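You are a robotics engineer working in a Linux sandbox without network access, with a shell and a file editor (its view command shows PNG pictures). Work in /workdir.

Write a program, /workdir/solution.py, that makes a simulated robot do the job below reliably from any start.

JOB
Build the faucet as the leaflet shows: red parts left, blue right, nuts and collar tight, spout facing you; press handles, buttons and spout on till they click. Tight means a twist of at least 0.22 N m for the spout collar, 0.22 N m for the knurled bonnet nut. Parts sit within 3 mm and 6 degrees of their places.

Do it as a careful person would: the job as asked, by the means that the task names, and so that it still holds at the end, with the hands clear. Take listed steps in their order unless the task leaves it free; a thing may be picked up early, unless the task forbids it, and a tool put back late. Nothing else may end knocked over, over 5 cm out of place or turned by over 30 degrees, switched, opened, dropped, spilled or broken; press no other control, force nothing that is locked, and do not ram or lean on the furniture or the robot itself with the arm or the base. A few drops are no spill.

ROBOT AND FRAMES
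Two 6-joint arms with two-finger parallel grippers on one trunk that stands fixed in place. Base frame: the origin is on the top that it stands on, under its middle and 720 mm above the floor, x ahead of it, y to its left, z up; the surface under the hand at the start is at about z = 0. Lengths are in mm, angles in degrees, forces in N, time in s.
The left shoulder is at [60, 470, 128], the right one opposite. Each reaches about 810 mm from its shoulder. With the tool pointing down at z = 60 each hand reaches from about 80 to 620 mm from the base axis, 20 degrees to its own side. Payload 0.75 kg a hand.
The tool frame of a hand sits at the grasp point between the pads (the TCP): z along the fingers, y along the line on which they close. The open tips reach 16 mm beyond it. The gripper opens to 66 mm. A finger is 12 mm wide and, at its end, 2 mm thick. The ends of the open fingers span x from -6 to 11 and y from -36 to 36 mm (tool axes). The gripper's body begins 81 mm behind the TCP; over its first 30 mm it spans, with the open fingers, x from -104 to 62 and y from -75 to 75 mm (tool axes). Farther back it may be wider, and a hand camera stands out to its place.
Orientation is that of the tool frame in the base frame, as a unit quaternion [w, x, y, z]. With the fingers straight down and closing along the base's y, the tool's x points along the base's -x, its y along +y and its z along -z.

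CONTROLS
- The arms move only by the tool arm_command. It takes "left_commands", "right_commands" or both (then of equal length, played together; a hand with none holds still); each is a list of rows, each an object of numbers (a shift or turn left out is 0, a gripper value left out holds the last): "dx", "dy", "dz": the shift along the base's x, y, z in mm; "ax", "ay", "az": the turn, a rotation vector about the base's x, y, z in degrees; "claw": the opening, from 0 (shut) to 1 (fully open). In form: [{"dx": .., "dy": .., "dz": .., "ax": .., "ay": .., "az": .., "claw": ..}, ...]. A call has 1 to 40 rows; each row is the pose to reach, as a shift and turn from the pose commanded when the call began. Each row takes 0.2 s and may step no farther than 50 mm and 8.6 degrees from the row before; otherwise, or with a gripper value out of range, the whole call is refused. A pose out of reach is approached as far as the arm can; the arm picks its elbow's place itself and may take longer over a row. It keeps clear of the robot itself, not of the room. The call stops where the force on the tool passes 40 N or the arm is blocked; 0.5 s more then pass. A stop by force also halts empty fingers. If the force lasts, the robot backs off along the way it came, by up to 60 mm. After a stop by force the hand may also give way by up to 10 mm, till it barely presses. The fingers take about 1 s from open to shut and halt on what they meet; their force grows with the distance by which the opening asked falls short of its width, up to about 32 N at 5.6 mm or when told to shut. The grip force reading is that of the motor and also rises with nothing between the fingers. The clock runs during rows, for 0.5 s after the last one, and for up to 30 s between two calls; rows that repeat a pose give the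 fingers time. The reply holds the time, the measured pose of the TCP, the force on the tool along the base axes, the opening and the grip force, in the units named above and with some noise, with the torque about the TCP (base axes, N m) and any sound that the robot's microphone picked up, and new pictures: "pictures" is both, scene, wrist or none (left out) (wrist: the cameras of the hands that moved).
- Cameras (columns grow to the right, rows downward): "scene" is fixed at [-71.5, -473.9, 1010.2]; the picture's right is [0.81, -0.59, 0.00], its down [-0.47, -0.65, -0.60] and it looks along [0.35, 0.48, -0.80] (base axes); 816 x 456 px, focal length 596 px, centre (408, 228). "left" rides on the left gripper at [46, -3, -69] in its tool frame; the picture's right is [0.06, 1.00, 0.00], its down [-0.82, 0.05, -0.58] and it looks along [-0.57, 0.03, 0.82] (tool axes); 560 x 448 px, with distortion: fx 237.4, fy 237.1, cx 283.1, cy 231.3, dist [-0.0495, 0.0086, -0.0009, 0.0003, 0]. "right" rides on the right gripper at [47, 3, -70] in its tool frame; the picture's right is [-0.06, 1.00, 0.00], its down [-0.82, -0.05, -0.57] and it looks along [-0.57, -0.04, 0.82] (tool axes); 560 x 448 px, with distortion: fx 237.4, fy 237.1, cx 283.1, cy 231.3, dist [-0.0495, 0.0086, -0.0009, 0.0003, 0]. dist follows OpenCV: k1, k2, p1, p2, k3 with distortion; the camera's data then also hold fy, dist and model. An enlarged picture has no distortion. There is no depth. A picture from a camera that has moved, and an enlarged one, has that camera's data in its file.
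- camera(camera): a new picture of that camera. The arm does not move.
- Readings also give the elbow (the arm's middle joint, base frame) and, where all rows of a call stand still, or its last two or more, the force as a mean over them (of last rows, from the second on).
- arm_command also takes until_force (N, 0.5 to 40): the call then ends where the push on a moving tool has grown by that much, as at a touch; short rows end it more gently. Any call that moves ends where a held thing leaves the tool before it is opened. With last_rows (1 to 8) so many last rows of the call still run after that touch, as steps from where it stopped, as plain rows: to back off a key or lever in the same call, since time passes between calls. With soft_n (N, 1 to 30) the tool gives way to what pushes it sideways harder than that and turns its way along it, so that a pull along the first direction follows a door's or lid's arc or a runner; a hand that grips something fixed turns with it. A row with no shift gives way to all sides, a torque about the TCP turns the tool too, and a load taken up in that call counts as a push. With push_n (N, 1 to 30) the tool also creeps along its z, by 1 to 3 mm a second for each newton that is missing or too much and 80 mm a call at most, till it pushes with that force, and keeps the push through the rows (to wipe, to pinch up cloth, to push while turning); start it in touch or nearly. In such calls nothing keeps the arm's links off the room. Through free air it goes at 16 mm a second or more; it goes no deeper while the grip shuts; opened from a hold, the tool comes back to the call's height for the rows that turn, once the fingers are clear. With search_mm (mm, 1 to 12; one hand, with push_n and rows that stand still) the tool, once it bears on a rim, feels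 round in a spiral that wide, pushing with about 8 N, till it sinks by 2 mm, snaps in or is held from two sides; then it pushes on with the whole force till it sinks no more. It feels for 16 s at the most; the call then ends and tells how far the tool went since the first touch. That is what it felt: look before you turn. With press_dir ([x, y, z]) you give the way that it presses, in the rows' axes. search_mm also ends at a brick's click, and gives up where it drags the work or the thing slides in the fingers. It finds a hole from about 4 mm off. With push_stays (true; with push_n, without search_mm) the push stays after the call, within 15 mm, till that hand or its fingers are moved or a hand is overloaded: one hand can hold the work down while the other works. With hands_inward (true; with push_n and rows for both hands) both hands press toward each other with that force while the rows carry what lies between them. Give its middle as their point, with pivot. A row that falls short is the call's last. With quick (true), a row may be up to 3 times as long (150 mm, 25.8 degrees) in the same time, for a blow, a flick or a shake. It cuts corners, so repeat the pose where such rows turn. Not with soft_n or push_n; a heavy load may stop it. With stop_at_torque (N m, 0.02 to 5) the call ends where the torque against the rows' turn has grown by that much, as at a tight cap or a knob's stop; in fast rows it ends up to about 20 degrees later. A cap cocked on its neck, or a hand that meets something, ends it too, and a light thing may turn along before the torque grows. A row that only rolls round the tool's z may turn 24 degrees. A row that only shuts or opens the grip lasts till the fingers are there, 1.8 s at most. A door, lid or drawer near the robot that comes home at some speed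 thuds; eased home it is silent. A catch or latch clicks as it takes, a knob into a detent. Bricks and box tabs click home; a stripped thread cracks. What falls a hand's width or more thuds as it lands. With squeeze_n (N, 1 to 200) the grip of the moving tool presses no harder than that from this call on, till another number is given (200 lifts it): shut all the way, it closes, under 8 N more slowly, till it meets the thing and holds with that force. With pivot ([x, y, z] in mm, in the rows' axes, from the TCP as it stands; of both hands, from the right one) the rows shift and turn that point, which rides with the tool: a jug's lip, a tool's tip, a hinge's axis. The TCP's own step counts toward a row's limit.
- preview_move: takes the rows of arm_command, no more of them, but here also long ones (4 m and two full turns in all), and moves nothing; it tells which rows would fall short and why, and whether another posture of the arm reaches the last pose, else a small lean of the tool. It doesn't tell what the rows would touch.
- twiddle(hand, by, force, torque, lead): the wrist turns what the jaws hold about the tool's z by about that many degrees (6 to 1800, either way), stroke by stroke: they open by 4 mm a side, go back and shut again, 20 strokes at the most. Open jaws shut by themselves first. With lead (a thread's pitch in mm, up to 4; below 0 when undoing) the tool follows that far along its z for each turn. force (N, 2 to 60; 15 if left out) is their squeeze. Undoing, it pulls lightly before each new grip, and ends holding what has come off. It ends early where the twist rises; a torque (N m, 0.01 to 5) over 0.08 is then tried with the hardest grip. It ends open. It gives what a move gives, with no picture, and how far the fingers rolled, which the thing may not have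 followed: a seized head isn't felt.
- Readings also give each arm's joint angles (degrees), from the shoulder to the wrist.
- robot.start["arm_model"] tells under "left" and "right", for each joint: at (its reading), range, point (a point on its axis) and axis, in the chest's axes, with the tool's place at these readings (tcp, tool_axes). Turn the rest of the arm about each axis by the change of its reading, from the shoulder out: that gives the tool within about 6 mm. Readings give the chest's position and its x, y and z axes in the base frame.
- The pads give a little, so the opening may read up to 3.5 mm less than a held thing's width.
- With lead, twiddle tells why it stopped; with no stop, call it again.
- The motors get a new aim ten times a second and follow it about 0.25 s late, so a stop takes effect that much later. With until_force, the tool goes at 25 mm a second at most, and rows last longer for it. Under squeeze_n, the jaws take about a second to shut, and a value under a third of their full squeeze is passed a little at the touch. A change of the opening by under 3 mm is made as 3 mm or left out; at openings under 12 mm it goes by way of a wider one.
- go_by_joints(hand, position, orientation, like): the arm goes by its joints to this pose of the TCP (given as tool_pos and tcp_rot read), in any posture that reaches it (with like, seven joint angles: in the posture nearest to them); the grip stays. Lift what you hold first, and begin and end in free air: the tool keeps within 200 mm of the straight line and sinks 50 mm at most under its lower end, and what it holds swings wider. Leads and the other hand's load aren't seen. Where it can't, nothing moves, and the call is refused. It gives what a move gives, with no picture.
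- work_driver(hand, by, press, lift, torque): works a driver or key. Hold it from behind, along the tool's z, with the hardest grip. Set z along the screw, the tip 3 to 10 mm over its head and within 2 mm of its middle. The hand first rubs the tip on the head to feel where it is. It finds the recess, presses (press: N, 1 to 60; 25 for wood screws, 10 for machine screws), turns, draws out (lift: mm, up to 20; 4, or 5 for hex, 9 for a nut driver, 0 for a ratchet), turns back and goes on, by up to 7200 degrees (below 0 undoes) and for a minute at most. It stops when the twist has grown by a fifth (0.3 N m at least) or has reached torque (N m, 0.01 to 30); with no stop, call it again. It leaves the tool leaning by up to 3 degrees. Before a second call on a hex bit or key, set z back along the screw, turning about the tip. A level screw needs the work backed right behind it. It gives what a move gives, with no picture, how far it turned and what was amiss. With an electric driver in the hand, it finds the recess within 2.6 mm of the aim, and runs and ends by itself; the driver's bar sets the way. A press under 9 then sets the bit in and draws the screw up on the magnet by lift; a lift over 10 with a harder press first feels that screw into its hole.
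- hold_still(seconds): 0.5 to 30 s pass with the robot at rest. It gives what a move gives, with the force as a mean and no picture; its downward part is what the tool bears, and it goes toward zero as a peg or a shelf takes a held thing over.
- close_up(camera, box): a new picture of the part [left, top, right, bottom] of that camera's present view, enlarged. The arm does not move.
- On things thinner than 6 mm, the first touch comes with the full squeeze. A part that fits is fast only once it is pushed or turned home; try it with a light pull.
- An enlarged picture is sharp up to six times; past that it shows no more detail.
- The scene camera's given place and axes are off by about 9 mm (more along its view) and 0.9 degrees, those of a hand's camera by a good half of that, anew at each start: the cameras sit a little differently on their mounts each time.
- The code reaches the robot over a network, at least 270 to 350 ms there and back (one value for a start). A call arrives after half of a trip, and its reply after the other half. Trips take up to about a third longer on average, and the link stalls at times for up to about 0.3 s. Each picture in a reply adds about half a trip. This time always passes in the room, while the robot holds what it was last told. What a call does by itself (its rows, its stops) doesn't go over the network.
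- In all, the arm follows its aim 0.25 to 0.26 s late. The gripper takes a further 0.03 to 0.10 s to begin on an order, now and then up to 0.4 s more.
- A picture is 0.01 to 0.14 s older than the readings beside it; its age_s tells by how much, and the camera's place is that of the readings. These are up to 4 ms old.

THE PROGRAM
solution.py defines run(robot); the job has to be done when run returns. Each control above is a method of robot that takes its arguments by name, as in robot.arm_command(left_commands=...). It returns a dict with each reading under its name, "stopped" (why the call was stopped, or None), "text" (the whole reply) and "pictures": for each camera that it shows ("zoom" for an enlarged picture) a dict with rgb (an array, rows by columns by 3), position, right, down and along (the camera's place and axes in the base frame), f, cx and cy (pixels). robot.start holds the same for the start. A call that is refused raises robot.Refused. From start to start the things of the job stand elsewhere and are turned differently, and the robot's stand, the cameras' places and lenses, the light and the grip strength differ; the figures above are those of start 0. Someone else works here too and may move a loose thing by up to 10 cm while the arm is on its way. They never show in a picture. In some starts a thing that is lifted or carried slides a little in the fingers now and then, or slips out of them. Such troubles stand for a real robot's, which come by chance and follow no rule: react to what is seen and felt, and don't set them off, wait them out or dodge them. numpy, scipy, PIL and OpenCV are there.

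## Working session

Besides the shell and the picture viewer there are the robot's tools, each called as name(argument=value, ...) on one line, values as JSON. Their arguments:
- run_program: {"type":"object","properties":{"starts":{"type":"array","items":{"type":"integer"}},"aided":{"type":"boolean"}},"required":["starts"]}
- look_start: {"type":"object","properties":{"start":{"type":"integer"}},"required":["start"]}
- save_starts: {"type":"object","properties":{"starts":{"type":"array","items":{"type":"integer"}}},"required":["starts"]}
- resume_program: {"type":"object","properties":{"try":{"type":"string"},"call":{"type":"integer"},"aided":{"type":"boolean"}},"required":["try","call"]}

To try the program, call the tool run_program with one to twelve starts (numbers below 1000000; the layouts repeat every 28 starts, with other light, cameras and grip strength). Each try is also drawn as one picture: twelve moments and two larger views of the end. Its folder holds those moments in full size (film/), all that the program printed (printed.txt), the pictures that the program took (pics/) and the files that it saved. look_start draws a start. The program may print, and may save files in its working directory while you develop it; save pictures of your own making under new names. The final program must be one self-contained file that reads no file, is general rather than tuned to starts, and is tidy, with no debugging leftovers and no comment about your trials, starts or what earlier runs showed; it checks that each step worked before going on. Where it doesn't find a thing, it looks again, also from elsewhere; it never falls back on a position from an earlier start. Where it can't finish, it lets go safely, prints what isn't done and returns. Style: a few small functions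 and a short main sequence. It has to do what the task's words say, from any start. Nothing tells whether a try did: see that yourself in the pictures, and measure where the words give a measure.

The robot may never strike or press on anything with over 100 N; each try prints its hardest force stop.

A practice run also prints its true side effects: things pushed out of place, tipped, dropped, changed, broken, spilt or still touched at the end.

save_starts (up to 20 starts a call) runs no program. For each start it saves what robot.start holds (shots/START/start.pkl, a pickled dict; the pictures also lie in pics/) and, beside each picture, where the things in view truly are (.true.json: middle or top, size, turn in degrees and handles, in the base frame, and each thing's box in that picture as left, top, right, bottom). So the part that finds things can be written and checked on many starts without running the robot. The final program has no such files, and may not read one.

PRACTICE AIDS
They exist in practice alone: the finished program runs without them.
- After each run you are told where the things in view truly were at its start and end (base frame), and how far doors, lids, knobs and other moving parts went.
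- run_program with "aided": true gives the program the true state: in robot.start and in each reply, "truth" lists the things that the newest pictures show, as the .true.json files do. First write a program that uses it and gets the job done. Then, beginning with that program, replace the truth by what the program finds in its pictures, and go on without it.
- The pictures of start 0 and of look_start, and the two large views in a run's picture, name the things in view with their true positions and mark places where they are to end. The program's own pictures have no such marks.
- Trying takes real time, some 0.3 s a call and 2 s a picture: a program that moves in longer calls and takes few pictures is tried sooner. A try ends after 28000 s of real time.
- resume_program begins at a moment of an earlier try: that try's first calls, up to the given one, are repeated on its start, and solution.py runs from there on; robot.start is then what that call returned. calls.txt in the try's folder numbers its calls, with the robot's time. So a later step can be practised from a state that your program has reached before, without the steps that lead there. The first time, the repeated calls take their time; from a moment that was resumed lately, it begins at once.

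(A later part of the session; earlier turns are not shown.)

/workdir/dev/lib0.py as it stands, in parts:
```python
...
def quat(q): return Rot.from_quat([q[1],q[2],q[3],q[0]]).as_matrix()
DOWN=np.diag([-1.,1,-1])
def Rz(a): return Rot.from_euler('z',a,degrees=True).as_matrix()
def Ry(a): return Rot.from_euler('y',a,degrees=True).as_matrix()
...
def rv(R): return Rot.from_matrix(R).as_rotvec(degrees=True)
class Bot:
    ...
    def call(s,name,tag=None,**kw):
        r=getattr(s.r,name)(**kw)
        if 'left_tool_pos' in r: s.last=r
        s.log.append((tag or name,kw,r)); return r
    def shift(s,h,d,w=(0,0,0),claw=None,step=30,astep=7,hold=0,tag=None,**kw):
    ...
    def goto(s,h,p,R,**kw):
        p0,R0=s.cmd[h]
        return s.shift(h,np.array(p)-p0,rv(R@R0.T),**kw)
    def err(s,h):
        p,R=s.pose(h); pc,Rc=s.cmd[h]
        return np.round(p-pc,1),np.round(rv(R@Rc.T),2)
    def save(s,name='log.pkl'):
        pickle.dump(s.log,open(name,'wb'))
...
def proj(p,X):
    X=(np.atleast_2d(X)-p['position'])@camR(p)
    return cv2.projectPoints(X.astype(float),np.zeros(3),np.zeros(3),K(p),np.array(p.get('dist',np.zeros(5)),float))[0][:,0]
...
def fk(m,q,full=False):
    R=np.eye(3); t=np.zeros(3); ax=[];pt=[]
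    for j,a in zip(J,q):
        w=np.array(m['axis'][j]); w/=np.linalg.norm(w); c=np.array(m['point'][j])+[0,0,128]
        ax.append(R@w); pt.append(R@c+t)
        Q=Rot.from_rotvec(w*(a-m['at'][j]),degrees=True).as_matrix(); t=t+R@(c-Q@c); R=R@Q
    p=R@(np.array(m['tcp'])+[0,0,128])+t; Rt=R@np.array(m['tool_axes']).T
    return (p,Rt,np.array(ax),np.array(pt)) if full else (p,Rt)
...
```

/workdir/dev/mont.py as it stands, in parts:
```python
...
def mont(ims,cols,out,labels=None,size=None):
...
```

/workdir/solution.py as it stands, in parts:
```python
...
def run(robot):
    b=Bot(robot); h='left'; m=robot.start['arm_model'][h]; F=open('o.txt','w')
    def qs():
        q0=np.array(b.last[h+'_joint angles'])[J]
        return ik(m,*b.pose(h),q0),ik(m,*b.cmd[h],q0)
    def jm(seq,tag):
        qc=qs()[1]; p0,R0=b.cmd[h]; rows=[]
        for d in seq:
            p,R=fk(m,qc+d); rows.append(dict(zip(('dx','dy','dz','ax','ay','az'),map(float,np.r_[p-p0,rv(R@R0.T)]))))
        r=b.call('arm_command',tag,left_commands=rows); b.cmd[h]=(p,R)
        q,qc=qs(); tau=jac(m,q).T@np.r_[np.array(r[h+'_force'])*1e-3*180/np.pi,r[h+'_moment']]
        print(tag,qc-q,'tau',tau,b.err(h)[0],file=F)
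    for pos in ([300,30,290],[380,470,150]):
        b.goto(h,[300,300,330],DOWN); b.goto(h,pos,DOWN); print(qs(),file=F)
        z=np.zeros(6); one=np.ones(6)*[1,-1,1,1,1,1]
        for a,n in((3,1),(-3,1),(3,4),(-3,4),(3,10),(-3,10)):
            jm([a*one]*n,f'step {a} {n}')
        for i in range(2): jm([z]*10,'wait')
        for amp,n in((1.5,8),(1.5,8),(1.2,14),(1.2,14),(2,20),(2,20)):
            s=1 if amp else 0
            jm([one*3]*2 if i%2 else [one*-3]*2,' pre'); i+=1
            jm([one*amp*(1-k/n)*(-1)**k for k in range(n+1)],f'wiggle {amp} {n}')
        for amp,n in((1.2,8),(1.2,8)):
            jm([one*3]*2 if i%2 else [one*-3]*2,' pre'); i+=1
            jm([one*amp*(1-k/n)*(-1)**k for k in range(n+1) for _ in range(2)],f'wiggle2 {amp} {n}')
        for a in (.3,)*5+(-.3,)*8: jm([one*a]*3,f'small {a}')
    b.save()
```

run_program(starts=[4])

```text
start 4: the program crashed; ended at 5 s after 3 calls; force stops 0; side effects: none; picture: runs/007_start4/film.png
truly, at the start (base frame, mm): faucet deck plate middle [261.0, -8.0, 6.0], turned -10.0 degrees; red valve cartridge middle [168.0, -352.0, 33.0], turned -118.0 degrees; handle dome middle [259.0, 122.0, 16.0], turned -10.0 degrees; blue valve cartridge middle [360.0, -254.0, 33.0], turned -139.0 degrees; handle dome middle [441.0, -190.0, 16.0], turned 109.0 degrees; spout collar middle [452.0, 35.0, 14.0], turned -58.0 degrees; knurled bonnet nut middle [98.0, 161.0, 10.0], turned 32.0 degrees; cross handle middle [443.0, -750.0, 17.0], turned -97.0 degrees; red index button middle [453.0, -412.0, 9.0], turned -40.0 degrees; knurled bonnet nut middle [384.0, 177.0, 10.0], turned 95.0 degrees; cross handle middle [127.0, -635.0, 17.0], turned -42.0 degrees; blue index button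 middle [161.0, -265.0, 9.0], turned -129.0 degrees; gooseneck spout middle [455.0, -598.0, 120.0], turned -9.0 degrees; faucet parts block middle [380.0, -529.0, 20.0], turned -99.0 degrees; leaflet middle [607.0, -195.0, 133.0], turned -91.0 degrees
truly, at the end (base frame, mm): faucet deck plate middle [261.0, -8.0, 6.0], turned -10.0 degrees; red valve cartridge middle [168.0, -352.0, 33.0], turned -118.0 degrees; handle dome middle [259.0, 122.0, 16.0], turned -10.0 degrees; blue valve cartridge middle [360.0, -254.0, 33.0], turned -139.0 degrees; handle dome middle [441.0, -190.0, 16.0], turned 109.0 degrees; spout collar middle [452.0, 35.0, 14.0], turned -58.0 degrees; knurled bonnet nut middle [98.0, 161.0, 10.0], turned 32.0 degrees; cross handle middle [443.0, -750.0, 17.0], turned -97.0 degrees; red index button middle [453.0, -412.0, 9.0], turned -40.0 degrees; knurled bonnet nut middle [384.0, 177.0, 10.0], turned 95.0 degrees; cross handle middle [127.0, -635.0, 17.0], turned -42.0 degrees; blue index button middle [161.0, -265.0, 9.0], turned -129.0 degrees; gooseneck spout middle [455.0, -598.0, 120.0], turned -9.0 degrees; faucet parts block middle [380.0, -529.0, 20.0], turned -99.0 degrees; leaflet middle [607.0, -195.0, 133.0], turned -91.0 degrees
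Traceback (most recent call last):
  File "solution.py", line 21, in run
    jm([a*one]*n,f'step {a} {n}')
    ~~^^^^^^^^^^^^^^^^^^^^^^^^^^^
  File "solution.py", line 14, in jm
    r=b.call('arm_command',tag,left_commands=rows); b.cmd[h]=(p,R)
  File "/workdir/dev/lib0.py", line 15, in call
    r=getattr(s.r,name)(**kw)
Refused: row 1 steps farther than a row can; nothing moved
```

```bash
cd /workdir; cat runs/007*/o.txt
```

```text
(array([ 60.6 ,  40.53,  14.67,  -0.56, 125.46,  60.  ]), array([  61.39,  359.93, -651.23,   -0.28,  471.33,   61.65]))
```

```bash
cd /workdir; sed -i 's/for pos in (\[300,30,290\],\[380,470,150\])/for pos in ([290,0,150],[340,470,150])/; s/b.goto(h,\[300,300,330\],DOWN)/b.goto(h,[300,300,200],DOWN)/; s/((3,1),(-3,1),(3,4),(-3,4),(3,10),(-3,10))/((2,1),(-2,1),(2,4),(-2,4),(2,10),(-2,10))/; s/one\*3\]/one*2]/g; s/one\*-3\]/one*-2]/g; s/,(2,20),(2,20))/,(1.0,20),(1.0,20))/; s/((1.5,8),(1.5,8)/((1.3,8),(1.3,8)/' solution.py
```

```text
(no output)
```

run_program(starts=[4])

```text
start 4: the program ran to its end; ended at 168 s after 78 calls; force stops 0; side effects: none; picture: runs/008_start4/film.png
truly, at the start (base frame, mm): faucet deck plate middle [261.0, -8.0, 6.0], turned -10.0 degrees; red valve cartridge middle [168.0, -352.0, 33.0], turned -118.0 degrees; handle dome middle [259.0, 122.0, 16.0], turned -10.0 degrees; blue valve cartridge middle [360.0, -254.0, 33.0], turned -139.0 degrees; handle dome middle [441.0, -190.0, 16.0], turned 109.0 degrees; spout collar middle [452.0, 35.0, 14.0], turned -58.0 degrees; knurled bonnet nut middle [98.0, 161.0, 10.0], turned 32.0 degrees; cross handle middle [443.0, -750.0, 17.0], turned -97.0 degrees; red index button middle [453.0, -412.0, 9.0], turned -40.0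 degrees; knurled bonnet nut middle [384.0, 177.0, 10.0], turned 95.0 degrees; cross handle middle [127.0, -635.0, 17.0], turned -42.0 degrees; blue index button middle [161.0, -265.0, 9.0], turned -129.0 degrees; gooseneck spout middle [455.0, -598.0, 120.0], turned -9.0 degrees; faucet parts block middle [380.0, -529.0, 20.0], turned -99.0 degrees; leaflet middle [607.0, -195.0, 133.0], turned -91.0 degrees
truly, at the end (base frame, mm): faucet deck plate middle [261.0, -8.0, 6.0], turned -10.0 degrees; red valve cartridge middle [168.0, -352.0, 33.0], turned -118.0 degrees; handle dome middle [259.0, 122.0, 16.0], turned -10.0 degrees; blue valve cartridge middle [360.0, -254.0, 33.0], turned -139.0 degrees; handle dome middle [441.0, -190.0, 16.0], turned 109.0 degrees; spout collar middle [452.0, 35.0, 14.0], turned -58.0 degrees; knurled bonnet nut middle [98.0, 161.0, 10.0], turned 32.0 degrees; cross handle middle [443.0, -750.0, 17.0], turned -97.0 degrees; red index button middle [453.0, -412.0, 9.0], turned -40.0 degrees; knurled bonnet nut middle [384.0, 177.0, 10.0], turned 95.0 degrees; cross handle middle [127.0, -635.0, 17.0], turned -42.0 degrees; blue index button middle [161.0, -265.0, 9.0], turned -129.0 degrees; gooseneck spout middle [455.0, -598.0, 120.0], turned -9.0 degrees; faucet parts block middle [380.0, -529.0, 20.0], turned -99.0 degrees; leaflet middle [607.0, -195.0, 133.0], turned -91.0 degrees
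```

```bash
cd /workdir; cat runs/008*/o.txt | grep -v pre
```

```text
(array([64.04, 35.88, 52.61, -0.21, 92.55, 63.64]), array([63.92, 35.71, 51.84,  0.04, 92.47, 63.87]))
step 2 1 [-0.25 -1.52 -0.35  0.71  0.28  0.15] tau [-0.02 -0.23 -3.43 -0.1  -3.33 -0.02] [  0.4  -0.3 -15.4]
step -2 1 [-0.19 -0.12 -0.76  0.34 -0.36 -0.52] tau [-0.3   0.99  2.95  0.05  2.47  0.01] [-2.1  3.1 -5. ]
step 2 4 [-0.32 -1.71 -0.1   0.79  0.02 -0.03] tau [-0.15  0.49 -1.48 -0.14 -1.87  0.05] [  0.1  -0.4 -15.8]
step -2 4 [-0.1  -0.42 -0.22  0.4  -0.43 -0.31] tau [ 0.26  0.51  2.01  0.2   1.85 -0.02] [-0.5  2.1 -5. ]
step 2 10 [-0.39 -1.8   0.11  0.75 -0.    0.13] tau [-0.06 -0.64 -3.85 -0.08 -3.53 -0.01] [ -0.3  -1.3 -15.5]
step -2 10 [-0.2  -0.18 -0.54  0.66 -0.11 -0.4 ] tau [-0.52  0.63  2.23 -0.11  1.99  0.04] [-0.5  2.1 -4.4]
wait [-0.21 -0.25 -0.43  0.65 -0.15 -0.42] tau [-0.14  0.34  1.71  0.05  1.6   0.03] [-0.5  1.8 -4.5]
wait [-0.22 -0.3  -0.38  0.65 -0.15 -0.43] tau [-0.67  0.65  1.87 -0.19  1.58 -0.  ] [-0.5  1.6 -4.7]
wiggle 1.3 8 [-0.16 -1.07  0.06  0.66 -0.46 -0.13] tau [ 0.27  1.76  2.93 -0.01  1.72  0.03] [ 0.4  1.2 -9.2]
wiggle 1.3 8 [-0.19 -0.58 -0.07  0.55 -0.22 -0.06] tau [-0.16  0.68  2.54 -0.15  2.02  0.  ] [-0.2  0.8 -5.7]
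wiggle 1.2 14 [-0.28 -1.22 -0.44  0.58  0.03 -0.46] tau [ 0.18 -0.99 -3.55  0.14 -2.74  0.01] [ -0.7   0.6 -13.1]
wiggle 1.2 14 [-0.25 -0.5  -0.49  0.55  0.11 -0.12] tau [-0.29  0.63  0.75 -0.17  0.26  0.02] [-0.8  0.8 -7.1]
wiggle 1.0 20 [-0.26 -1.13 -0.12  0.64 -0.22 -0.44] tau [ 0.19  0.08 -1.25  0.09 -1.26  0.04] [ -0.3   0.6 -10.7]
wiggle 1.0 20 [-0.18 -0.46 -0.4   0.56 -0.01  0.06] tau [-0.35  1.05  2.01 -0.17  1.35  0.01] [-0.3  1.2 -6.3]
wiggle2 1.2 8 [-0.18 -0.74 -0.96  0.5   0.28 -0.24] tau [ 0.05  1.68  1.77 -0.09  0.64  0.01] [ -0.6   1.8 -11.5]
wiggle2 1.2 8 [-0.11 -0.88 -0.46  0.65  0.   -0.09] tau [-0.04 -0.47 -0.96 -0.1  -0.71  0.03] [  0.6   1.7 -10.4]
small 0.3 [-0.16 -1.1  -0.74  0.89  0.39  0.08] tau [-0.51 -0.27 -2.29 -0.32 -2.08 -0.03] [  1.1   1.4 -13.9]
small 0.3 [-0.16 -1.41 -0.38  0.82  0.33  0.07] tau [-0.1  -0.55 -3.11 -0.14 -2.83 -0.04] [  1.4   0.3 -14.7]
small 0.3 [-0.1  -1.7  -0.03  0.57 -0.44  0.11] tau [ 0.46  1.56  0.78  0.09 -0.27 -0.02] [  0.5   1.5 -15.4]
small 0.3 [-0.17 -1.86  0.    0.9  -0.11  0.04] tau [-0.17 -0.92 -4.27 -0.13 -3.55 -0.03] [  1.5   0.5 -16.7]
small 0.3 [-0.05 -1.6  -0.16  0.61 -0.3   0.14] tau [-0.45  2.41  1.57 -0.27  0.02 -0.02] [  1.1   1.6 -15.1]
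small -0.3 [-0.33 -1.34 -0.36  0.37 -0.5  -0.14] tau [0.25 1.31 0.64 0.22 0.   0.03] [ -2.6   1.6 -13.8]
small -0.3 [-0.33 -0.98 -0.48  0.56 -0.45 -0.23] tau [-0.    0.93  0.71 -0.    0.29  0.01] [ -2.1   2.2 -11.2]
small -0.3 [-0.33 -0.82 -0.39  0.29 -0.23 -0.34] tau [0.83 0.56 0.36 0.42 0.18 0.04] [-2.5  0.8 -9.4]
small -0.3 [-0.24 -0.47 -0.64  0.17 -0.18 -0.36] tau [0.02 0.75 1.44 0.15 1.12 0.05] [-2.6  1.6 -7.6]
small -0.3 [-0.27 -0.23 -0.63  0.24 -0.16 -0.49] tau [0.16 0.51 1.69 0.15 1.5  0.04] [-2.6  1.6 -5.4]
small -0.3 [-0.23 -0.26 -0.51  0.26 -0.41 -0.44] tau [-0.14  0.68  2.19  0.06  1.93  0.04] [-2.4  2.1 -5. ]
small -0.3 [-0.23 -0.35 -0.34  0.27 -0.63 -0.43] tau [0.36 1.29 3.58 0.26 2.95 0.01] [-2.5  2.3 -5. ]
small -0.3 [-0.25 -0.06 -0.7   0.33  0.22 -0.45] tau [ 0.44 -1.07 -0.38  0.27  0.34  0.03] [-1.7  0.8 -4.2]
(array([  0.22, -13.5 , 119.35,  -0.24,  73.75,   0.35]), array([ -0.01, -12.71, 118.98,  -0.  ,  73.78,  -0.06]))
step 2 1 [ 0.33 -0.34 -0.1   0.03  0.31  0.4 ] tau [-0.16  0.01 -2.33 -0.22 -1.78 -0.06] [ 0.8  1.6 -2.1]
step -2 1 [ 0.06  0.44 -0.81 -0.36 -0.32  0.05] tau [0.16 0.54 2.3  0.28 1.32 0.09] [-5.3 -0.9 -1.9]
step 2 4 [-0.13 -0.29 -0.01  0.48  0.07 -0.3 ] tau [-0.21 -0.4  -2.86 -0.21 -1.8  -0.04] [ 0.3  1.  -1.5]
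step -2 4 [ 0.04  0.33 -0.64 -0.12 -0.38 -0.15] tau [0.07 0.37 2.31 0.14 1.46 0.01] [-4.6 -0.2 -1.6]
step 2 10 [ 0.42 -0.26 -0.18  0.15  0.08  0.34] tau [-0.07  0.28 -1.06 -0.13 -1.11 -0.02] [-0.4  2.4 -2.1]
step -2 10 [ 0.06  0.35 -0.78 -0.12 -0.14  0.21] tau [ 0.2   0.43  2.1   0.21  1.26 -0.01] [-4.5 -0.1 -2.2]
wait [ 0.08  0.27 -0.64 -0.12 -0.2   0.23] tau [0.16 0.3  1.63 0.25 1.03 0.06] [-4.  -0.  -1.9]
wait [ 0.1   0.16 -0.53 -0.12 -0.2   0.25] tau [0.01 0.27 1.46 0.13 0.93 0.04] [-3.4  0.1 -1.9]
wiggle 1.3 8 [ 0.09  0.02 -0.38 -0.1   0.02  0.19] tau [-0.25  0.38 -1.05 -0.09 -0.68 -0.  ] [-1.8  0.1 -1.8]
wiggle 1.3 8 [ 0.06  0.25 -0.58  0.12 -0.13  0.03] tau [-0.29  0.31  0.89 -0.07  0.53  0.04] [-3.4  0.7 -1.7]
wiggle 1.2 14 [ 0.06  0.09 -0.39 -0.1   0.07  0.05] tau [ 0.09  0.36  1.29 -0.03  0.35  0.01] [-1.7  0.  -1.5]
wiggle 1.2 14 [-0.06  0.09 -0.43 -0.   -0.01 -0.18] tau [-0.07  0.18  0.09  0.07 -0.11  0.04] [-2.2 -0.3 -1.7]
wiggle 1.0 20 [ 0.    0.11 -0.34  0.13 -0.11 -0.19] tau [ 0.01  0.37  1.33 -0.13  0.41 -0.02] [-2.1  0.5 -1.2]
wiggle 1.0 20 [ 0.06  0.01 -0.31  0.   -0.16  0.06] tau [-0.03  0.01 -0.14 -0.1  -0.1   0.  ] [-2.1  0.3 -1.5]
wiggle2 1.2 8 [ 0.02  0.04 -0.24  0.01 -0.14  0.09] tau [ 0.1  -0.02 -0.62  0.24 -0.2   0.08] [-1.7  0.2 -1. ]
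wiggle2 1.2 8 [ 0.04 -0.07 -0.31 -0.   -0.08 -0.07] tau [-0.09  0.05 -1.58  0.07 -0.95  0.04] [-1.8  0.2 -1.9]
small 0.3 [-0.03 -0.42 -0.01  0.29  0.04 -0.14] tau [-0.12 -0.17 -1.98 -0.12 -1.36  0.  ] [ 0.3  0.9 -2.1]
small 0.3 [ 0.06 -0.03 -0.33  0.24  0.39  0.16] tau [-0.08 -0.2  -2.29 -0.18 -1.39 -0.06] [-0.3  1.1 -1.8]
small 0.3 [ 0.01 -0.32 -0.01  0.41  0.09  0.14] tau [-0.16 -0.08 -2.31 -0.17 -1.72 -0.02] [ 0.4  1.4 -1.6]
small 0.3 [ 0.05 -0.18 -0.16 -0.02  0.19  0.16] tau [-0.21 -0.1  -1.66 -0.2  -1.16 -0.05] [-0.1  0.2 -1.7]
small 0.3 [-0.18 -0.18 -0.26  0.26  0.25 -0.18] tau [-0.42  0.07 -2.31 -0.31 -1.61 -0.02] [-0.4  0.  -2.1]
small -0.3 [-0.08  0.15 -0.54 -0.03 -0.1  -0.09] tau [0.32 0.27 0.58 0.21 0.13 0.01] [-3.1 -0.4 -2. ]
small -0.3 [-0.25  0.41 -0.67 -0.2  -0.3  -0.3 ] tau [0.11 0.41 2.26 0.16 1.24 0.02] [-4.6 -1.8 -1.4]
small -0.3 [-0.4   0.36 -0.59  0.1  -0.3  -0.61] tau [0.13 0.57 2.34 0.2  1.28 0.04] [-4.2 -1.5 -1.2]
small -0.3 [-0.13  0.08 -0.47 -0.19 -0.45 -0.45] tau [ 0.13  0.23  1.8   0.16  1.1  -0.  ] [-3.9 -1.2 -2. ]
small -0.3 [-0.16  0.26 -0.61 -0.12 -0.33 -0.13] tau [0.23 0.23 2.13 0.25 1.49 0.03] [-4.3 -1.2 -1.8]
small -0.3 [-0.2   0.39 -0.67  0.06 -0.25 -0.41] tau [0.17 0.23 1.82 0.19 1.29 0.02] [-4.3 -0.8 -1.4]
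small -0.3 [-0.09  0.21 -0.54 -0.24 -0.5  -0.19] tau [0.21 0.5  2.59 0.27 1.46 0.05] [-4.5 -1.3 -1.7]
small -0.3 [-0.03  0.4  -0.76 -0.19 -0.19  0.11] tau [0.01 0.44 2.07 0.18 1.12 0.07] [-4.6 -0.8 -1.8]
```

```bash
cd /workdir; python3 - <<'EOF'
import sys; sys.path.insert(0,'dev')
from lib0 import *
np.set_printoptions(precision=2,suppress=True,linewidth=170)
L=pickle.load(open('runs/008_start4/log.pkl','rb')); m=L[0][2]['arm_model']['left']
print(L[0][2]['left_tool_pos'],L[0][2]['left_tcp_rot'])
pt=0
for t,k,r in L[-40:]:
    q=np.array(r['left_joint angles'])[J]; p,R=fk(m,q)
    if t.startswith(('small','wait','step')): print(t,round(r['time']-pt,1),q,r['left_tool_pos'],r['left_tcp_rot'],p-r['left_tool_pos'],rv(R@quat(r['left_tcp_rot']).T))
    pt=r['time']
print([ (t,r['right_tool_pos'],r['right_tcp_rot']) for t,k,r in L[::12]])
EOF
```

```text
[300.4, 469.9, 325.3] [-0.005, -0.001, 1.0, 0.001]
small -0.3 83.9 [63.3 36.7 51.5 -1.1 91.5 63.4] [301.3, 0.2, 142.3] [0.011, -0.002, 1.0, 0.002] [-0.5  -0.21  0.44] [-0.01  0.1  -0.05]
step 2 1 1.1 [  1.7 -14.3 121.1   1.9  75.5   1.6] [322.8, 455.7, 147.7] [-0.019, -0.004, 1.0, -0.016] [-0.17  0.05 -0.45] [0.07 0.13 0.  ]
step -2 1 1.1 [ -0.1 -13.2 119.8   0.4  74.1  -0.1] [334.7, 469.1, 148.1] [-0.006, -0.001, 1.0, -0.003] [-0.05 -0.01  0.17] [-0.04 -0.04  0.05]
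step 2 4 1.7 [  2.  -14.5 121.    1.6  75.7   2.2] [322.3, 455.1, 148.3] [-0.02, -0.005, 1.0, -0.012] [0.01 0.3  0.35] [-0.08 -0.08  0.11]
step -2 4 1.7 [  0.  -13.  119.6   0.1  74.2   0.1] [335.4, 469.8, 148.4] [-0.006, -0.002, 1.0, -0.001] [-0.04 -0.18 -0.09] [ 0.02  0.06 -0.05]
step 2 10 2.8 [  1.6 -14.5 121.2   1.9  75.7   1.6] [321.6, 456.5, 147.7] [-0.021, -0.005, 1.0, -0.015] [-0.21 -0.26  0.  ] [-0.05 -0.   -0.01]
step -2 10 2.8 [ -0.1 -13.  119.7   0.1  74.   -0.2] [335.5, 469.9, 147.8] [-0.005, 0.001, 1.0, -0.001] [ 0.06  0.2  -0.  ] [0.02 0.08 0.09]
wait 2.9 [ -0.1 -13.  119.6   0.1  73.9  -0.2] [336.0, 470.0, 148.1] [-0.005, 0.001, 1.0, -0.001] [0.41 0.1  0.19] [ 0.02 -0.12  0.09]
wait 2.9 [ -0.1 -12.9 119.6   0.1  73.9  -0.2] [336.6, 470.1, 148.1] [-0.005, 0.001, 1.0, -0.001] [-0.16  0.   -0.29] [ 0.02 -0.02  0.09]
small 0.3 1.5 [  0.3 -12.6 119.3   0.   74.1   0.4] [337.6, 468.4, 147.9] [-0.006, -0.001, 1.0, 0.0] [-0.26  0.1  -0.04] [0.   0.06 0.04]
small 0.3 1.5 [  0.6 -13.2 119.8   0.3  74.1   0.5] [334.4, 466.2, 148.1] [-0.005, 0.0, 1.0, -0.003] [ 0.22 -0.12  0.17] [0.06 0.08 0.04]
small 0.3 1.4 [  0.8 -13.3 119.9   0.6  74.6   0.6] [332.4, 464.1, 148.3] [-0.01, 0.0, 1.0, -0.004] [-0.08  0.04 -0.02] [-0.11  0.01  0.02]
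small 0.3 1.5 [  1.1 -13.7 120.3   1.2  74.8   1. ] [329.2, 460.5, 148.2] [-0.012, -0.002, 1.0, -0.01] [0.22 0.25 0.05] [ 0.02 -0.    0.05]
small 0.3 1.5 [  1.7 -14.1 120.8   1.2  75.    1.6] [326.2, 458.0, 147.7] [-0.015, -0.003, 1.0, -0.01] [-0.22  0.02 -0.03] [ 0.04 -0.03 -0.06]
small -0.3 1.4 [  1.3 -14.1 120.8   1.2  75.    1.2] [326.2, 459.9, 147.9] [-0.015, -0.003, 1.0, -0.01] [-0.14 -0.02 -0.23] [ 0.03 -0.04 -0.06]
small -0.3 1.6 [  1.2 -13.9 120.5   1.1  75.    1.1] [327.4, 460.9, 148.5] [-0.013, -0.003, 1.0, -0.009] [ 0.25 -0.25 -0.29] [ 0.    0.08 -0.09]
small -0.3 1.5 [  0.9 -13.7 120.3   0.6  74.6   1. ] [330.5, 463.6, 148.7] [-0.01, -0.003, 1.0, -0.004] [-0.33  0.1  -0.5 ] [-0.1   0.02 -0.03]
small -0.3 1.5 [  0.4 -13.1 119.8   0.6  74.5   0.6] [333.4, 466.3, 148.0] [-0.01, -0.004, 1.0, -0.004] [-0.13 -0.27 -0.18] [-0.11  0.01 -0.04]
small -0.3 1.4 [  0.2 -13.  119.6   0.1  74.1   0.1] [335.7, 468.8, 148.2] [-0.006, 0.0, 1.0, -0.001] [ 0.01 -0.14  0.1 ] [ 0.02 -0.04 -0.02]
small -0.3 1.5 [ -0.1 -12.9 119.4  -0.3  73.7   0. ] [338.3, 471.7, 148.6] [-0.002, -0.001, 1.0, 0.003] [-0.16 -0.26  0.21] [-0.06 -0.08 -0.05]
small -0.3 1.5 [ -0.5 -12.3 118.9  -0.3  73.7  -0.5] [340.8, 473.7, 148.4] [-0.002, 0.0, 1.0, 0.003] [ 0.02 -0.29 -0.01] [-0.06  0.03 -0.03]
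small -0.3 1.5 [ -0.8 -12.2 118.8  -0.8  73.1  -1.1] [343.3, 476.7, 148.3] [0.003, 0.003, 1.0, 0.006] [ 0.11 -0.12  0.11] [ 0.08  0.01 -0.14]
[('start', [290.2, -301.6, 339.8], [-0.005, -0.002, 1.0, -0.004]), ('wiggle 1.3 8', [290.2, -301.7, 339.4], [-0.004, -0.001, 1.0, -0.004]), ('wiggle2 1.2 8', [290.1, -301.7, 339.5], [-0.005, -0.001, 1.0, -0.003]), ('small -0.3', [290.1, -301.8, 339.5], [-0.005, -0.001, 1.0, -0.003]), ('wait', [290.1, -301.8, 339.6], [-0.005, -0.001, 1.0, -0.003]), (' pre', [290.1, -301.8, 339.6], [-0.005, -0.001, 1.0, -0.003]), ('small -0.3', [290.1, -301.8, 339.6], [-0.005, -0.002, 1.0, -0.003])]
```

```bash
cd /workdir; cat > solution.py <<'EOF'
import sys,os,time
sys.path.insert(0,'/workdir/dev')
from lib0 import *
np.set_printoptions(precision=2,suppress=True,linewidth=170)
def run(robot):
    b=Bot(robot); h='left'; m=robot.start['arm_model'][h]; F=open('o.txt','w')
    def rep(tag):
        r=b.last; print(tag,np.array(r[h+'_joint angles'])[J],*b.err(h),r[h+'_force'],file=F)
    b.goto(h,[300,300,200],DOWN); b.goto(h,[290,50,190],DOWN)
    for step,hold in((30,0),(30,4),(3,0),(1,2)):
        for i in range(4):
            b.shift(h,[0,0,30]); b.shift(h,[0,0,-30],step=step,hold=hold); rep(f'down {step} {hold}')
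    for i in range(14):
        b.shift(h,[0,0,-2]); rep('d2')
    for i in range(14):
        b.shift(h,[0,0,0]); rep('0')
    for i in range(8):
        b.shift(h,[0,0,0.01]); rep('0.01')
    b.save()
EOF
```

```text
(no output)
```

run_program(starts=[4])

```text
start 4: the program ran to its end; ended at 112 s after 70 calls; force stops 0; side effects: none; picture: runs/009_start4/film.png
truly, at the start (base frame, mm): faucet deck plate middle [261.0, -8.0, 6.0], turned -10.0 degrees; red valve cartridge middle [168.0, -352.0, 33.0], turned -118.0 degrees; handle dome middle [259.0, 122.0, 16.0], turned -10.0 degrees; blue valve cartridge middle [360.0, -254.0, 33.0], turned -139.0 degrees; handle dome middle [441.0, -190.0, 16.0], turned 109.0 degrees; spout collar middle [452.0, 35.0, 14.0], turned -58.0 degrees; knurled bonnet nut middle [98.0, 161.0, 10.0], turned 32.0 degrees; cross handle middle [443.0, -750.0, 17.0], turned -97.0 degrees; red index button middle [453.0, -412.0, 9.0], turned -40.0 degrees; knurled bonnet nut middle [384.0, 177.0, 10.0], turned 95.0 degrees; cross handle middle [127.0, -635.0, 17.0], turned -42.0 degrees; blue index button middle [161.0, -265.0, 9.0], turned -129.0 degrees; gooseneck spout middle [455.0, -598.0, 120.0], turned -9.0 degrees; faucet parts block middle [380.0, -529.0, 20.0], turned -99.0 degrees; leaflet middle [607.0, -195.0, 133.0], turned -91.0 degrees
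truly, at the end (base frame, mm): faucet deck plate middle [261.0, -8.0, 6.0], turned -10.0 degrees; red valve cartridge middle [168.0, -352.0, 33.0], turned -118.0 degrees; handle dome middle [259.0, 122.0, 16.0], turned -10.0 degrees; blue valve cartridge middle [360.0, -254.0, 33.0], turned -139.0 degrees; handle dome middle [441.0, -190.0, 16.0], turned 109.0 degrees; spout collar middle [452.0, 35.0, 14.0], turned -58.0 degrees; knurled bonnet nut middle [98.0, 161.0, 10.0], turned 32.0 degrees; cross handle middle [443.0, -750.0, 17.0], turned -97.0 degrees; red index button middle [453.0, -412.0, 9.0], turned -40.0 degrees; knurled bonnet nut middle [384.0, 177.0, 10.0], turned 95.0 degrees; cross handle middle [127.0, -635.0, 17.0], turned -42.0 degrees; blue index button middle [161.0, -265.0, 9.0], turned -129.0 degrees; gooseneck spout middle [455.0, -598.0, 120.0], turned -9.0 degrees; leaflet middle [607.0, -195.0, 133.0], turned -91.0 degrees; faucet parts block middle [380.0, -529.0, 20.0], turned -99.0 degrees
```

```bash
cd /workdir; cat runs/009*/o.txt
```

```text
down 30 0 [61.5 25.5 62.3 -0.2 93.3 61.3] [-1.1 -0.6 -4.6] [ 1.03  0.34 -0.23] [3.0, -4.6, 3.1]
down 30 0 [61.6 25.8 62.1 -0.2 93.4 61.3] [-0.8 -1.4 -6.9] [ 1.38  0.34 -0.23] [3.7, -7.3, 2.1]
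down 30 0 [61.5 25.8 62.5 -0.4 93.1 61.3] [-0.4 -0.7 -8.9] [ 1.38  0.34 -0.23] [6.0, -9.3, 2.7]
down 30 0 [61.6 25.8 62.5 -0.4 93.1 61.3] [-0.4 -1.  -8.5] [ 1.38  0.34 -0.23] [5.2, -8.8, 3.4]
down 30 4 [61.6 25.8 62.9 -0.4 92.8 61.3] [ -0.9  -0.7 -10.5] [ 1.49  0.23 -0.23] [6.4, -11.1, 2.6]
down 30 4 [61.6 25.8 62.8 -0.4 92.8 61.3] [ -0.7  -0.5 -10.2] [ 1.49  0.34 -0.23] [5.0, -10.5, 3.9]
down 30 4 [61.6 25.7 62.8 -0.4 92.8 61.3] [-0.7 -0.8 -9.9] [ 1.38  0.23 -0.23] [6.3, -9.9, 2.9]
down 30 4 [61.6 25.7 62.9 -0.4 92.8 61.3] [-0.6 -0.5 -9.9] [ 1.38  0.34 -0.23] [5.3, -9.8, 3.7]
down 3 0 [61.6 25.7 62.5 -0.4 93.  61.3] [-0.6 -0.8 -7.8] [ 1.26  0.23 -0.23] [3.8, -9.6, 3.0]
down 3 0 [61.6 25.7 62.4 -0.4 93.  61.3] [-0.4 -1.3 -7. ] [ 1.15  0.11 -0.23] [3.2, -7.8, 2.6]
down 3 0 [61.6 25.7 62.8 -0.4 92.9 61.3] [-0.8 -0.4 -9.1] [ 1.38  0.23 -0.23] [5.1, -10.0, 4.1]
down 3 0 [61.6 25.7 62.7 -0.4 93.  61.3] [-0.6 -0.5 -8.3] [ 1.38  0.23 -0.23] [5.1, -9.7, 3.5]
down 1 2 [61.6 25.6 62.7 -0.5 92.9 61.3] [-0.6 -0.2 -8.5] [ 1.38  0.23 -0.23] [5.6, -8.7, 3.8]
down 1 2 [61.6 25.6 62.5 -0.5 93.  61.3] [-0.3 -0.6 -7.1] [ 1.26  0.11 -0.23] [4.7, -7.2, 3.6]
down 1 2 [61.6 25.6 62.6 -0.5 92.9 61.3] [-0.2 -0.5 -7.6] [ 1.26  0.11 -0.23] [4.9, -8.4, 2.3]
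down 1 2 [61.6 25.6 62.5 -0.5 93.1 61.3] [-0.4 -0.7 -7. ] [ 1.15  0.11 -0.23] [5.0, -7.9, 2.7]
d2 [61.6 25.6 62.9 -0.5 92.7 61.3] [-0.4 -0.5 -7.4] [ 1.26  0.11 -0.23] [4.9, -8.4, 3.0]
d2 [61.6 25.6 63.3 -0.5 92.3 61.3] [-0.4 -0.5 -7.2] [ 1.26  0.11 -0.23] [3.1, -6.4, 3.5]
d2 [61.6 25.6 63.8 -0.5 91.9 61.3] [-0.6 -0.3 -7.3] [ 1.26  0.11 -0.23] [4.5, -8.5, 3.4]
d2 [61.6 25.6 64.  -0.5 91.6 61.3] [-0.3 -0.6 -6.5] [ 1.26  0.11 -0.23] [3.9, -8.9, 3.3]
d2 [61.6 25.5 64.7 -0.5 91.  61.3] [-0.5  0.  -7.9] [ 1.26  0.11 -0.23] [5.0, -8.5, 3.6]
d2 [61.6 25.5 64.8 -0.5 90.8 61.3] [-0.4 -0.4 -6. ] [ 1.15  0.11 -0.23] [3.7, -5.8, 2.0]
d2 [61.6 25.5 65.4 -0.5 90.3 61.3] [-0.5  0.1 -7.7] [ 1.38  0.11 -0.23] [4.1, -9.1, 3.4]
d2 [61.6 25.5 65.6 -0.5 90.  61.3] [-0.5 -0.4 -6.7] [ 1.15  0.11 -0.23] [4.7, -8.3, 3.5]
d2 [61.6 25.5 66.3 -0.5 89.5 61.3] [-0.6  0.1 -7.8] [ 1.26  0.11 -0.23] [5.0, -8.7, 3.3]
d2 [61.6 25.5 66.4 -0.5 89.1 61.3] [-0.4 -0.4 -6.6] [ 1.15  0.   -0.23] [3.3, -7.8, 3.0]
d2 [61.6 25.5 67.  -0.5 88.7 61.3] [-0.7  0.4 -7.5] [ 1.26  0.11 -0.23] [4.5, -8.6, 3.0]
d2 [61.6 25.5 67.3 -0.5 88.4 61.3] [-0.7  0.3 -7.1] [ 1.26  0.11 -0.23] [3.4, -8.1, 3.0]
d2 [61.6 25.5 67.7 -0.5 87.9 61.3] [-0.7 -0.2 -6.7] [ 1.26  0.   -0.23] [3.8, -6.7, 2.4]
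d2 [61.6 25.4 68.2 -0.5 87.5 61.3] [-0.9  0.6 -7.5] [ 1.26  0.11 -0.23] [4.1, -8.9, 2.7]
0 [61.6 25.4 68.3 -0.5 87.5 61.3] [-1.   0.6 -7.5] [ 1.26  0.11 -0.23] [2.3, -4.4, 1.4]
0 [61.6 25.4 68.3 -0.5 87.5 61.3] [-1.   0.6 -7.5] [ 1.26  0.11 -0.23] [1.3, -4.5, 0.8]
0 [61.6 25.4 68.3 -0.5 87.5 61.3] [-1.   0.7 -7.5] [ 1.26  0.11 -0.23] [1.4, -4.0, 1.2]
0 [61.6 25.4 68.3 -0.5 87.5 61.3] [-1.   0.7 -7.5] [ 1.26  0.11 -0.23] [1.7, -5.1, 1.6]
0 [61.6 25.4 68.3 -0.5 87.5 61.3] [-1.   0.7 -7.5] [ 1.26  0.11 -0.23] [1.7, -2.8, 1.3]
0 [61.6 25.4 68.3 -0.5 87.5 61.3] [-1.   0.7 -7.5] [ 1.26  0.11 -0.23] [2.3, -3.1, 0.5]
0 [61.6 25.4 68.3 -0.5 87.5 61.3] [-1.   0.7 -7.5] [ 1.26  0.11 -0.23] [1.4, -3.6, 0.8]
0 [61.6 25.4 68.3 -0.5 87.5 61.3] [-1.   0.7 -7.5] [ 1.26  0.11 -0.23] [1.5, -1.8, 0.5]
0 [61.6 25.4 68.3 -0.5 87.5 61.3] [-1.   0.8 -7.5] [ 1.26  0.11 -0.23] [1.6, -3.2, 0.4]
0 [61.6 25.4 68.3 -0.5 87.5 61.3] [-1.   0.8 -7.5] [ 1.26  0.11 -0.23] [1.0, -2.1, 0.3]
0 [61.6 25.4 68.3 -0.5 87.5 61.3] [-1.   0.8 -7.5] [ 1.26  0.11 -0.23] [1.4, -2.4, 0.7]
0 [61.6 25.4 68.4 -0.5 87.5 61.3] [-1.   0.8 -7.4] [ 1.26  0.11 -0.23] [1.0, -1.9, 0.3]
0 [61.6 25.4 68.4 -0.5 87.4 61.3] [-1.1  0.8 -7.4] [ 1.26  0.11 -0.23] [0.8, -2.4, 1.4]
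0 [61.6 25.4 68.4 -0.5 87.4 61.3] [-1.1  0.8 -7.4] [ 1.26  0.11 -0.23] [0.5, -3.1, 0.6]
0.01 [61.6 25.3 68.4 -0.5 87.4 61.3] [-1.1  0.8 -7.4] [ 1.15  0.11 -0.23] [1.0, -2.2, 0.8]
0.01 [61.6 25.3 68.4 -0.5 87.4 61.3] [-1.1  0.8 -7.4] [ 1.15  0.11 -0.23] [0.9, -2.7, 0.2]
0.01 [61.6 25.3 68.4 -0.5 87.4 61.3] [-1.1  0.8 -7.3] [ 1.15  0.11 -0.23] [1.0, -0.7, 0.6]
0.01 [61.6 25.3 68.4 -0.5 87.4 61.3] [-1.1  0.8 -7.3] [ 1.15  0.11 -0.23] [2.1, -2.6, 0.4]
0.01 [61.6 25.3 68.4 -0.5 87.4 61.3] [-1.1  0.8 -7.3] [ 1.15  0.11 -0.23] [1.1, -1.9, 0.7]
0.01 [61.6 25.3 68.4 -0.5 87.4 61.3] [-1.1  0.8 -7.4] [ 1.15  0.11 -0.23] [0.0, -1.0, -0.6]
0.01 [61.6 25.3 68.4 -0.5 87.4 61.3] [-1.1  0.8 -7.3] [ 1.15  0.11 -0.23] [0.2, -2.4, 0.2]
0.01 [61.6 25.3 68.4 -0.5 87.4 61.3] [-1.1  0.8 -7.3] [ 1.15  0.11 -0.23] [1.1, -2.0, -0.1]
```

```bash
cd /workdir; cat > solution.py <<'EOF'
import sys,os,time
sys.path.insert(0,'/workdir/dev')
from lib0 import *
def run(robot):
    b=Bot(robot); h='left'
    b.goto(h,[320,330,130],DOWN)
    for c in (1,.75,.5,.25,0):
        b.shift(h,[0,0,0],claw=c,hold=5,tag='claw',pictures='wrist')
        b.call('close_up','fing',camera=h,box=[163,130,403,322])
    b.shift(h,[0,0,0],claw=1,hold=5)
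    def side(h,name,x,y,z,yaw,d=110,tilt=100,w=100):
        # camera roughly level, looking at the part
        R=Rz(yaw)@Ry(-tilt+45)@DOWN
        p=np.array([x,y,z])-R@(np.array([46,0,-69])+(d+70)*np.array([-.2,0,.98]))
        b.goto(h,p+[0,0,80],R); b.goto(h,p,R,hold=2)
        pic=b.call('camera',name+'_full',camera=h)['pictures'][h]
        u,v=proj(pic,[x,y,z])[0]
        b.call('close_up',name,camera=h,box=[int(u-w),int(max(0,v-w*.8)),int(u+w),int(v+w*.8)])
        b.goto(h,p+[0,0,80],R)
    b.goto(h,[330,470,200],DOWN)
    side(h,'nut',410,571,10,16,w=60)
    side(h,'collar',446,408,14,-9,w=60)
    side(h,'cart',179,49,33,-74,w=70)
    side(h,'cross',170,-38,17,-85,d=160,w=60)
    b.goto(h,[100,300,230],Rz(-70)@DOWN)
    side(h,'dome',17,174,16,-98,d=60,tilt=85,w=70)
    b.goto(h,[200,250,260],Rz(-70)@DOWN)
    side(h,'shank',287,160,55,-40,w=80)
    b.goto(h,[300,400,300],DOWN)
    h='right'
    b.goto(h,[330,-480,300],DOWN)
    R=Rz(-10)@Ry(-20)@DOWN
    b.save()
EOF
```

```text
(no output)
```

run_program(starts=[0])

```text
start 0: the program ran to its end; ended at 72 s after 47 calls; force stops 0; side effects: none; picture: runs/010_start0/film.png
truly, at the start (base frame, mm): faucet deck plate middle [337.0, 312.0, 6.0], turned 7.0 degrees; red valve cartridge middle [285.0, -239.0, 45.0], turned -23.0 degrees; handle dome middle [17.0, 174.0, 16.0], turned -166.0 degrees; blue valve cartridge middle [179.0, 49.0, 33.0], turned -166.0 degrees; handle dome middle [42.0, 336.0, 16.0], turned 7.0 degrees; spout collar middle [446.0, 408.0, 14.0], turned -158.0 degrees; knurled bonnet nut middle [410.0, 571.0, 10.0], turned 143.0 degrees; cross handle middle [514.0, -337.0, 17.0], turned -85.0 degrees; knurled bonnet nut middle [295.0, 464.0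, 10.0], turned -134.0 degrees; cross handle middle [170.0, -38.0, 17.0], turned 60.0 degrees; blue index button middle [451.0, -247.0, 9.0], turned -62.0 degrees; gooseneck spout middle [318.0, -328.0, 120.0], turned -31.0 degrees; faucet parts block middle [275.0, -236.0, 20.0], turned -121.0 degrees; leaflet middle [617.0, 107.0, 133.0], turned -92.0 degrees
truly, at the end (base frame, mm): faucet deck plate middle [337.0, 312.0, 6.0], turned 7.0 degrees; red valve cartridge middle [285.0, -239.0, 45.0], turned -23.0 degrees; handle dome middle [17.0, 174.0, 16.0], turned -166.0 degrees; blue valve cartridge middle [179.0, 49.0, 33.0], turned -166.0 degrees; handle dome middle [42.0, 336.0, 16.0], turned 7.0 degrees; spout collar middle [446.0, 408.0, 14.0], turned -158.0 degrees; knurled bonnet nut middle [410.0, 571.0, 10.0], turned 143.0 degrees; cross handle middle [514.0, -337.0, 17.0], turned -85.0 degrees; red index button middle [215.0, -369.0, 9.0], turned -102.0 degrees; knurled bonnet nut middle [295.0, 464.0, 10.0], turned -134.0 degrees; cross handle middle [170.0, -38.0, 17.0], turned 60.0 degrees; blue index button middle [451.0, -247.0, 9.0], turned -62.0 degrees; gooseneck spout middle [318.0, -328.0, 120.0], turned -31.0 degrees; faucet parts block middle [275.0, -236.0, 20.0], turned -121.0 degrees
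```

```bash
cd /workdir; python3 - <<'EOF'
import sys; sys.path.insert(0,'dev')
from lib0 import *; from mont import mont
L=pickle.load(open('runs/010_start0/log.pkl','rb'))
z=[(t,r['pictures']['zoom']['rgb']) for t,k,r in L if 'zoom' in r.get('pictures',{})]
mont([(255*(x[1]/255.)**.6).astype(np.uint8) for x in z[:5:2]]+[x[1] for x in z[5:]],3,'out/a.jpg',None,(560,448))
print([(r['left_grip_width'],r['left_grasp_force']) for t,k,r in L if t=='claw'])
print([{a:b for a,b in r['pictures']['zoom'].items() if a in('f','cx','cy')} for t,k,r in L if t=='fing'][:1])
EOF
```

```text
[(65.9, 0.2), (50.0, 0.1), (33.0, 0.1), (16.0, 0.1), (0.0, 24.7)]
[{'f': 538.9, 'cx': 280.3, 'cy': 234.7}]
```

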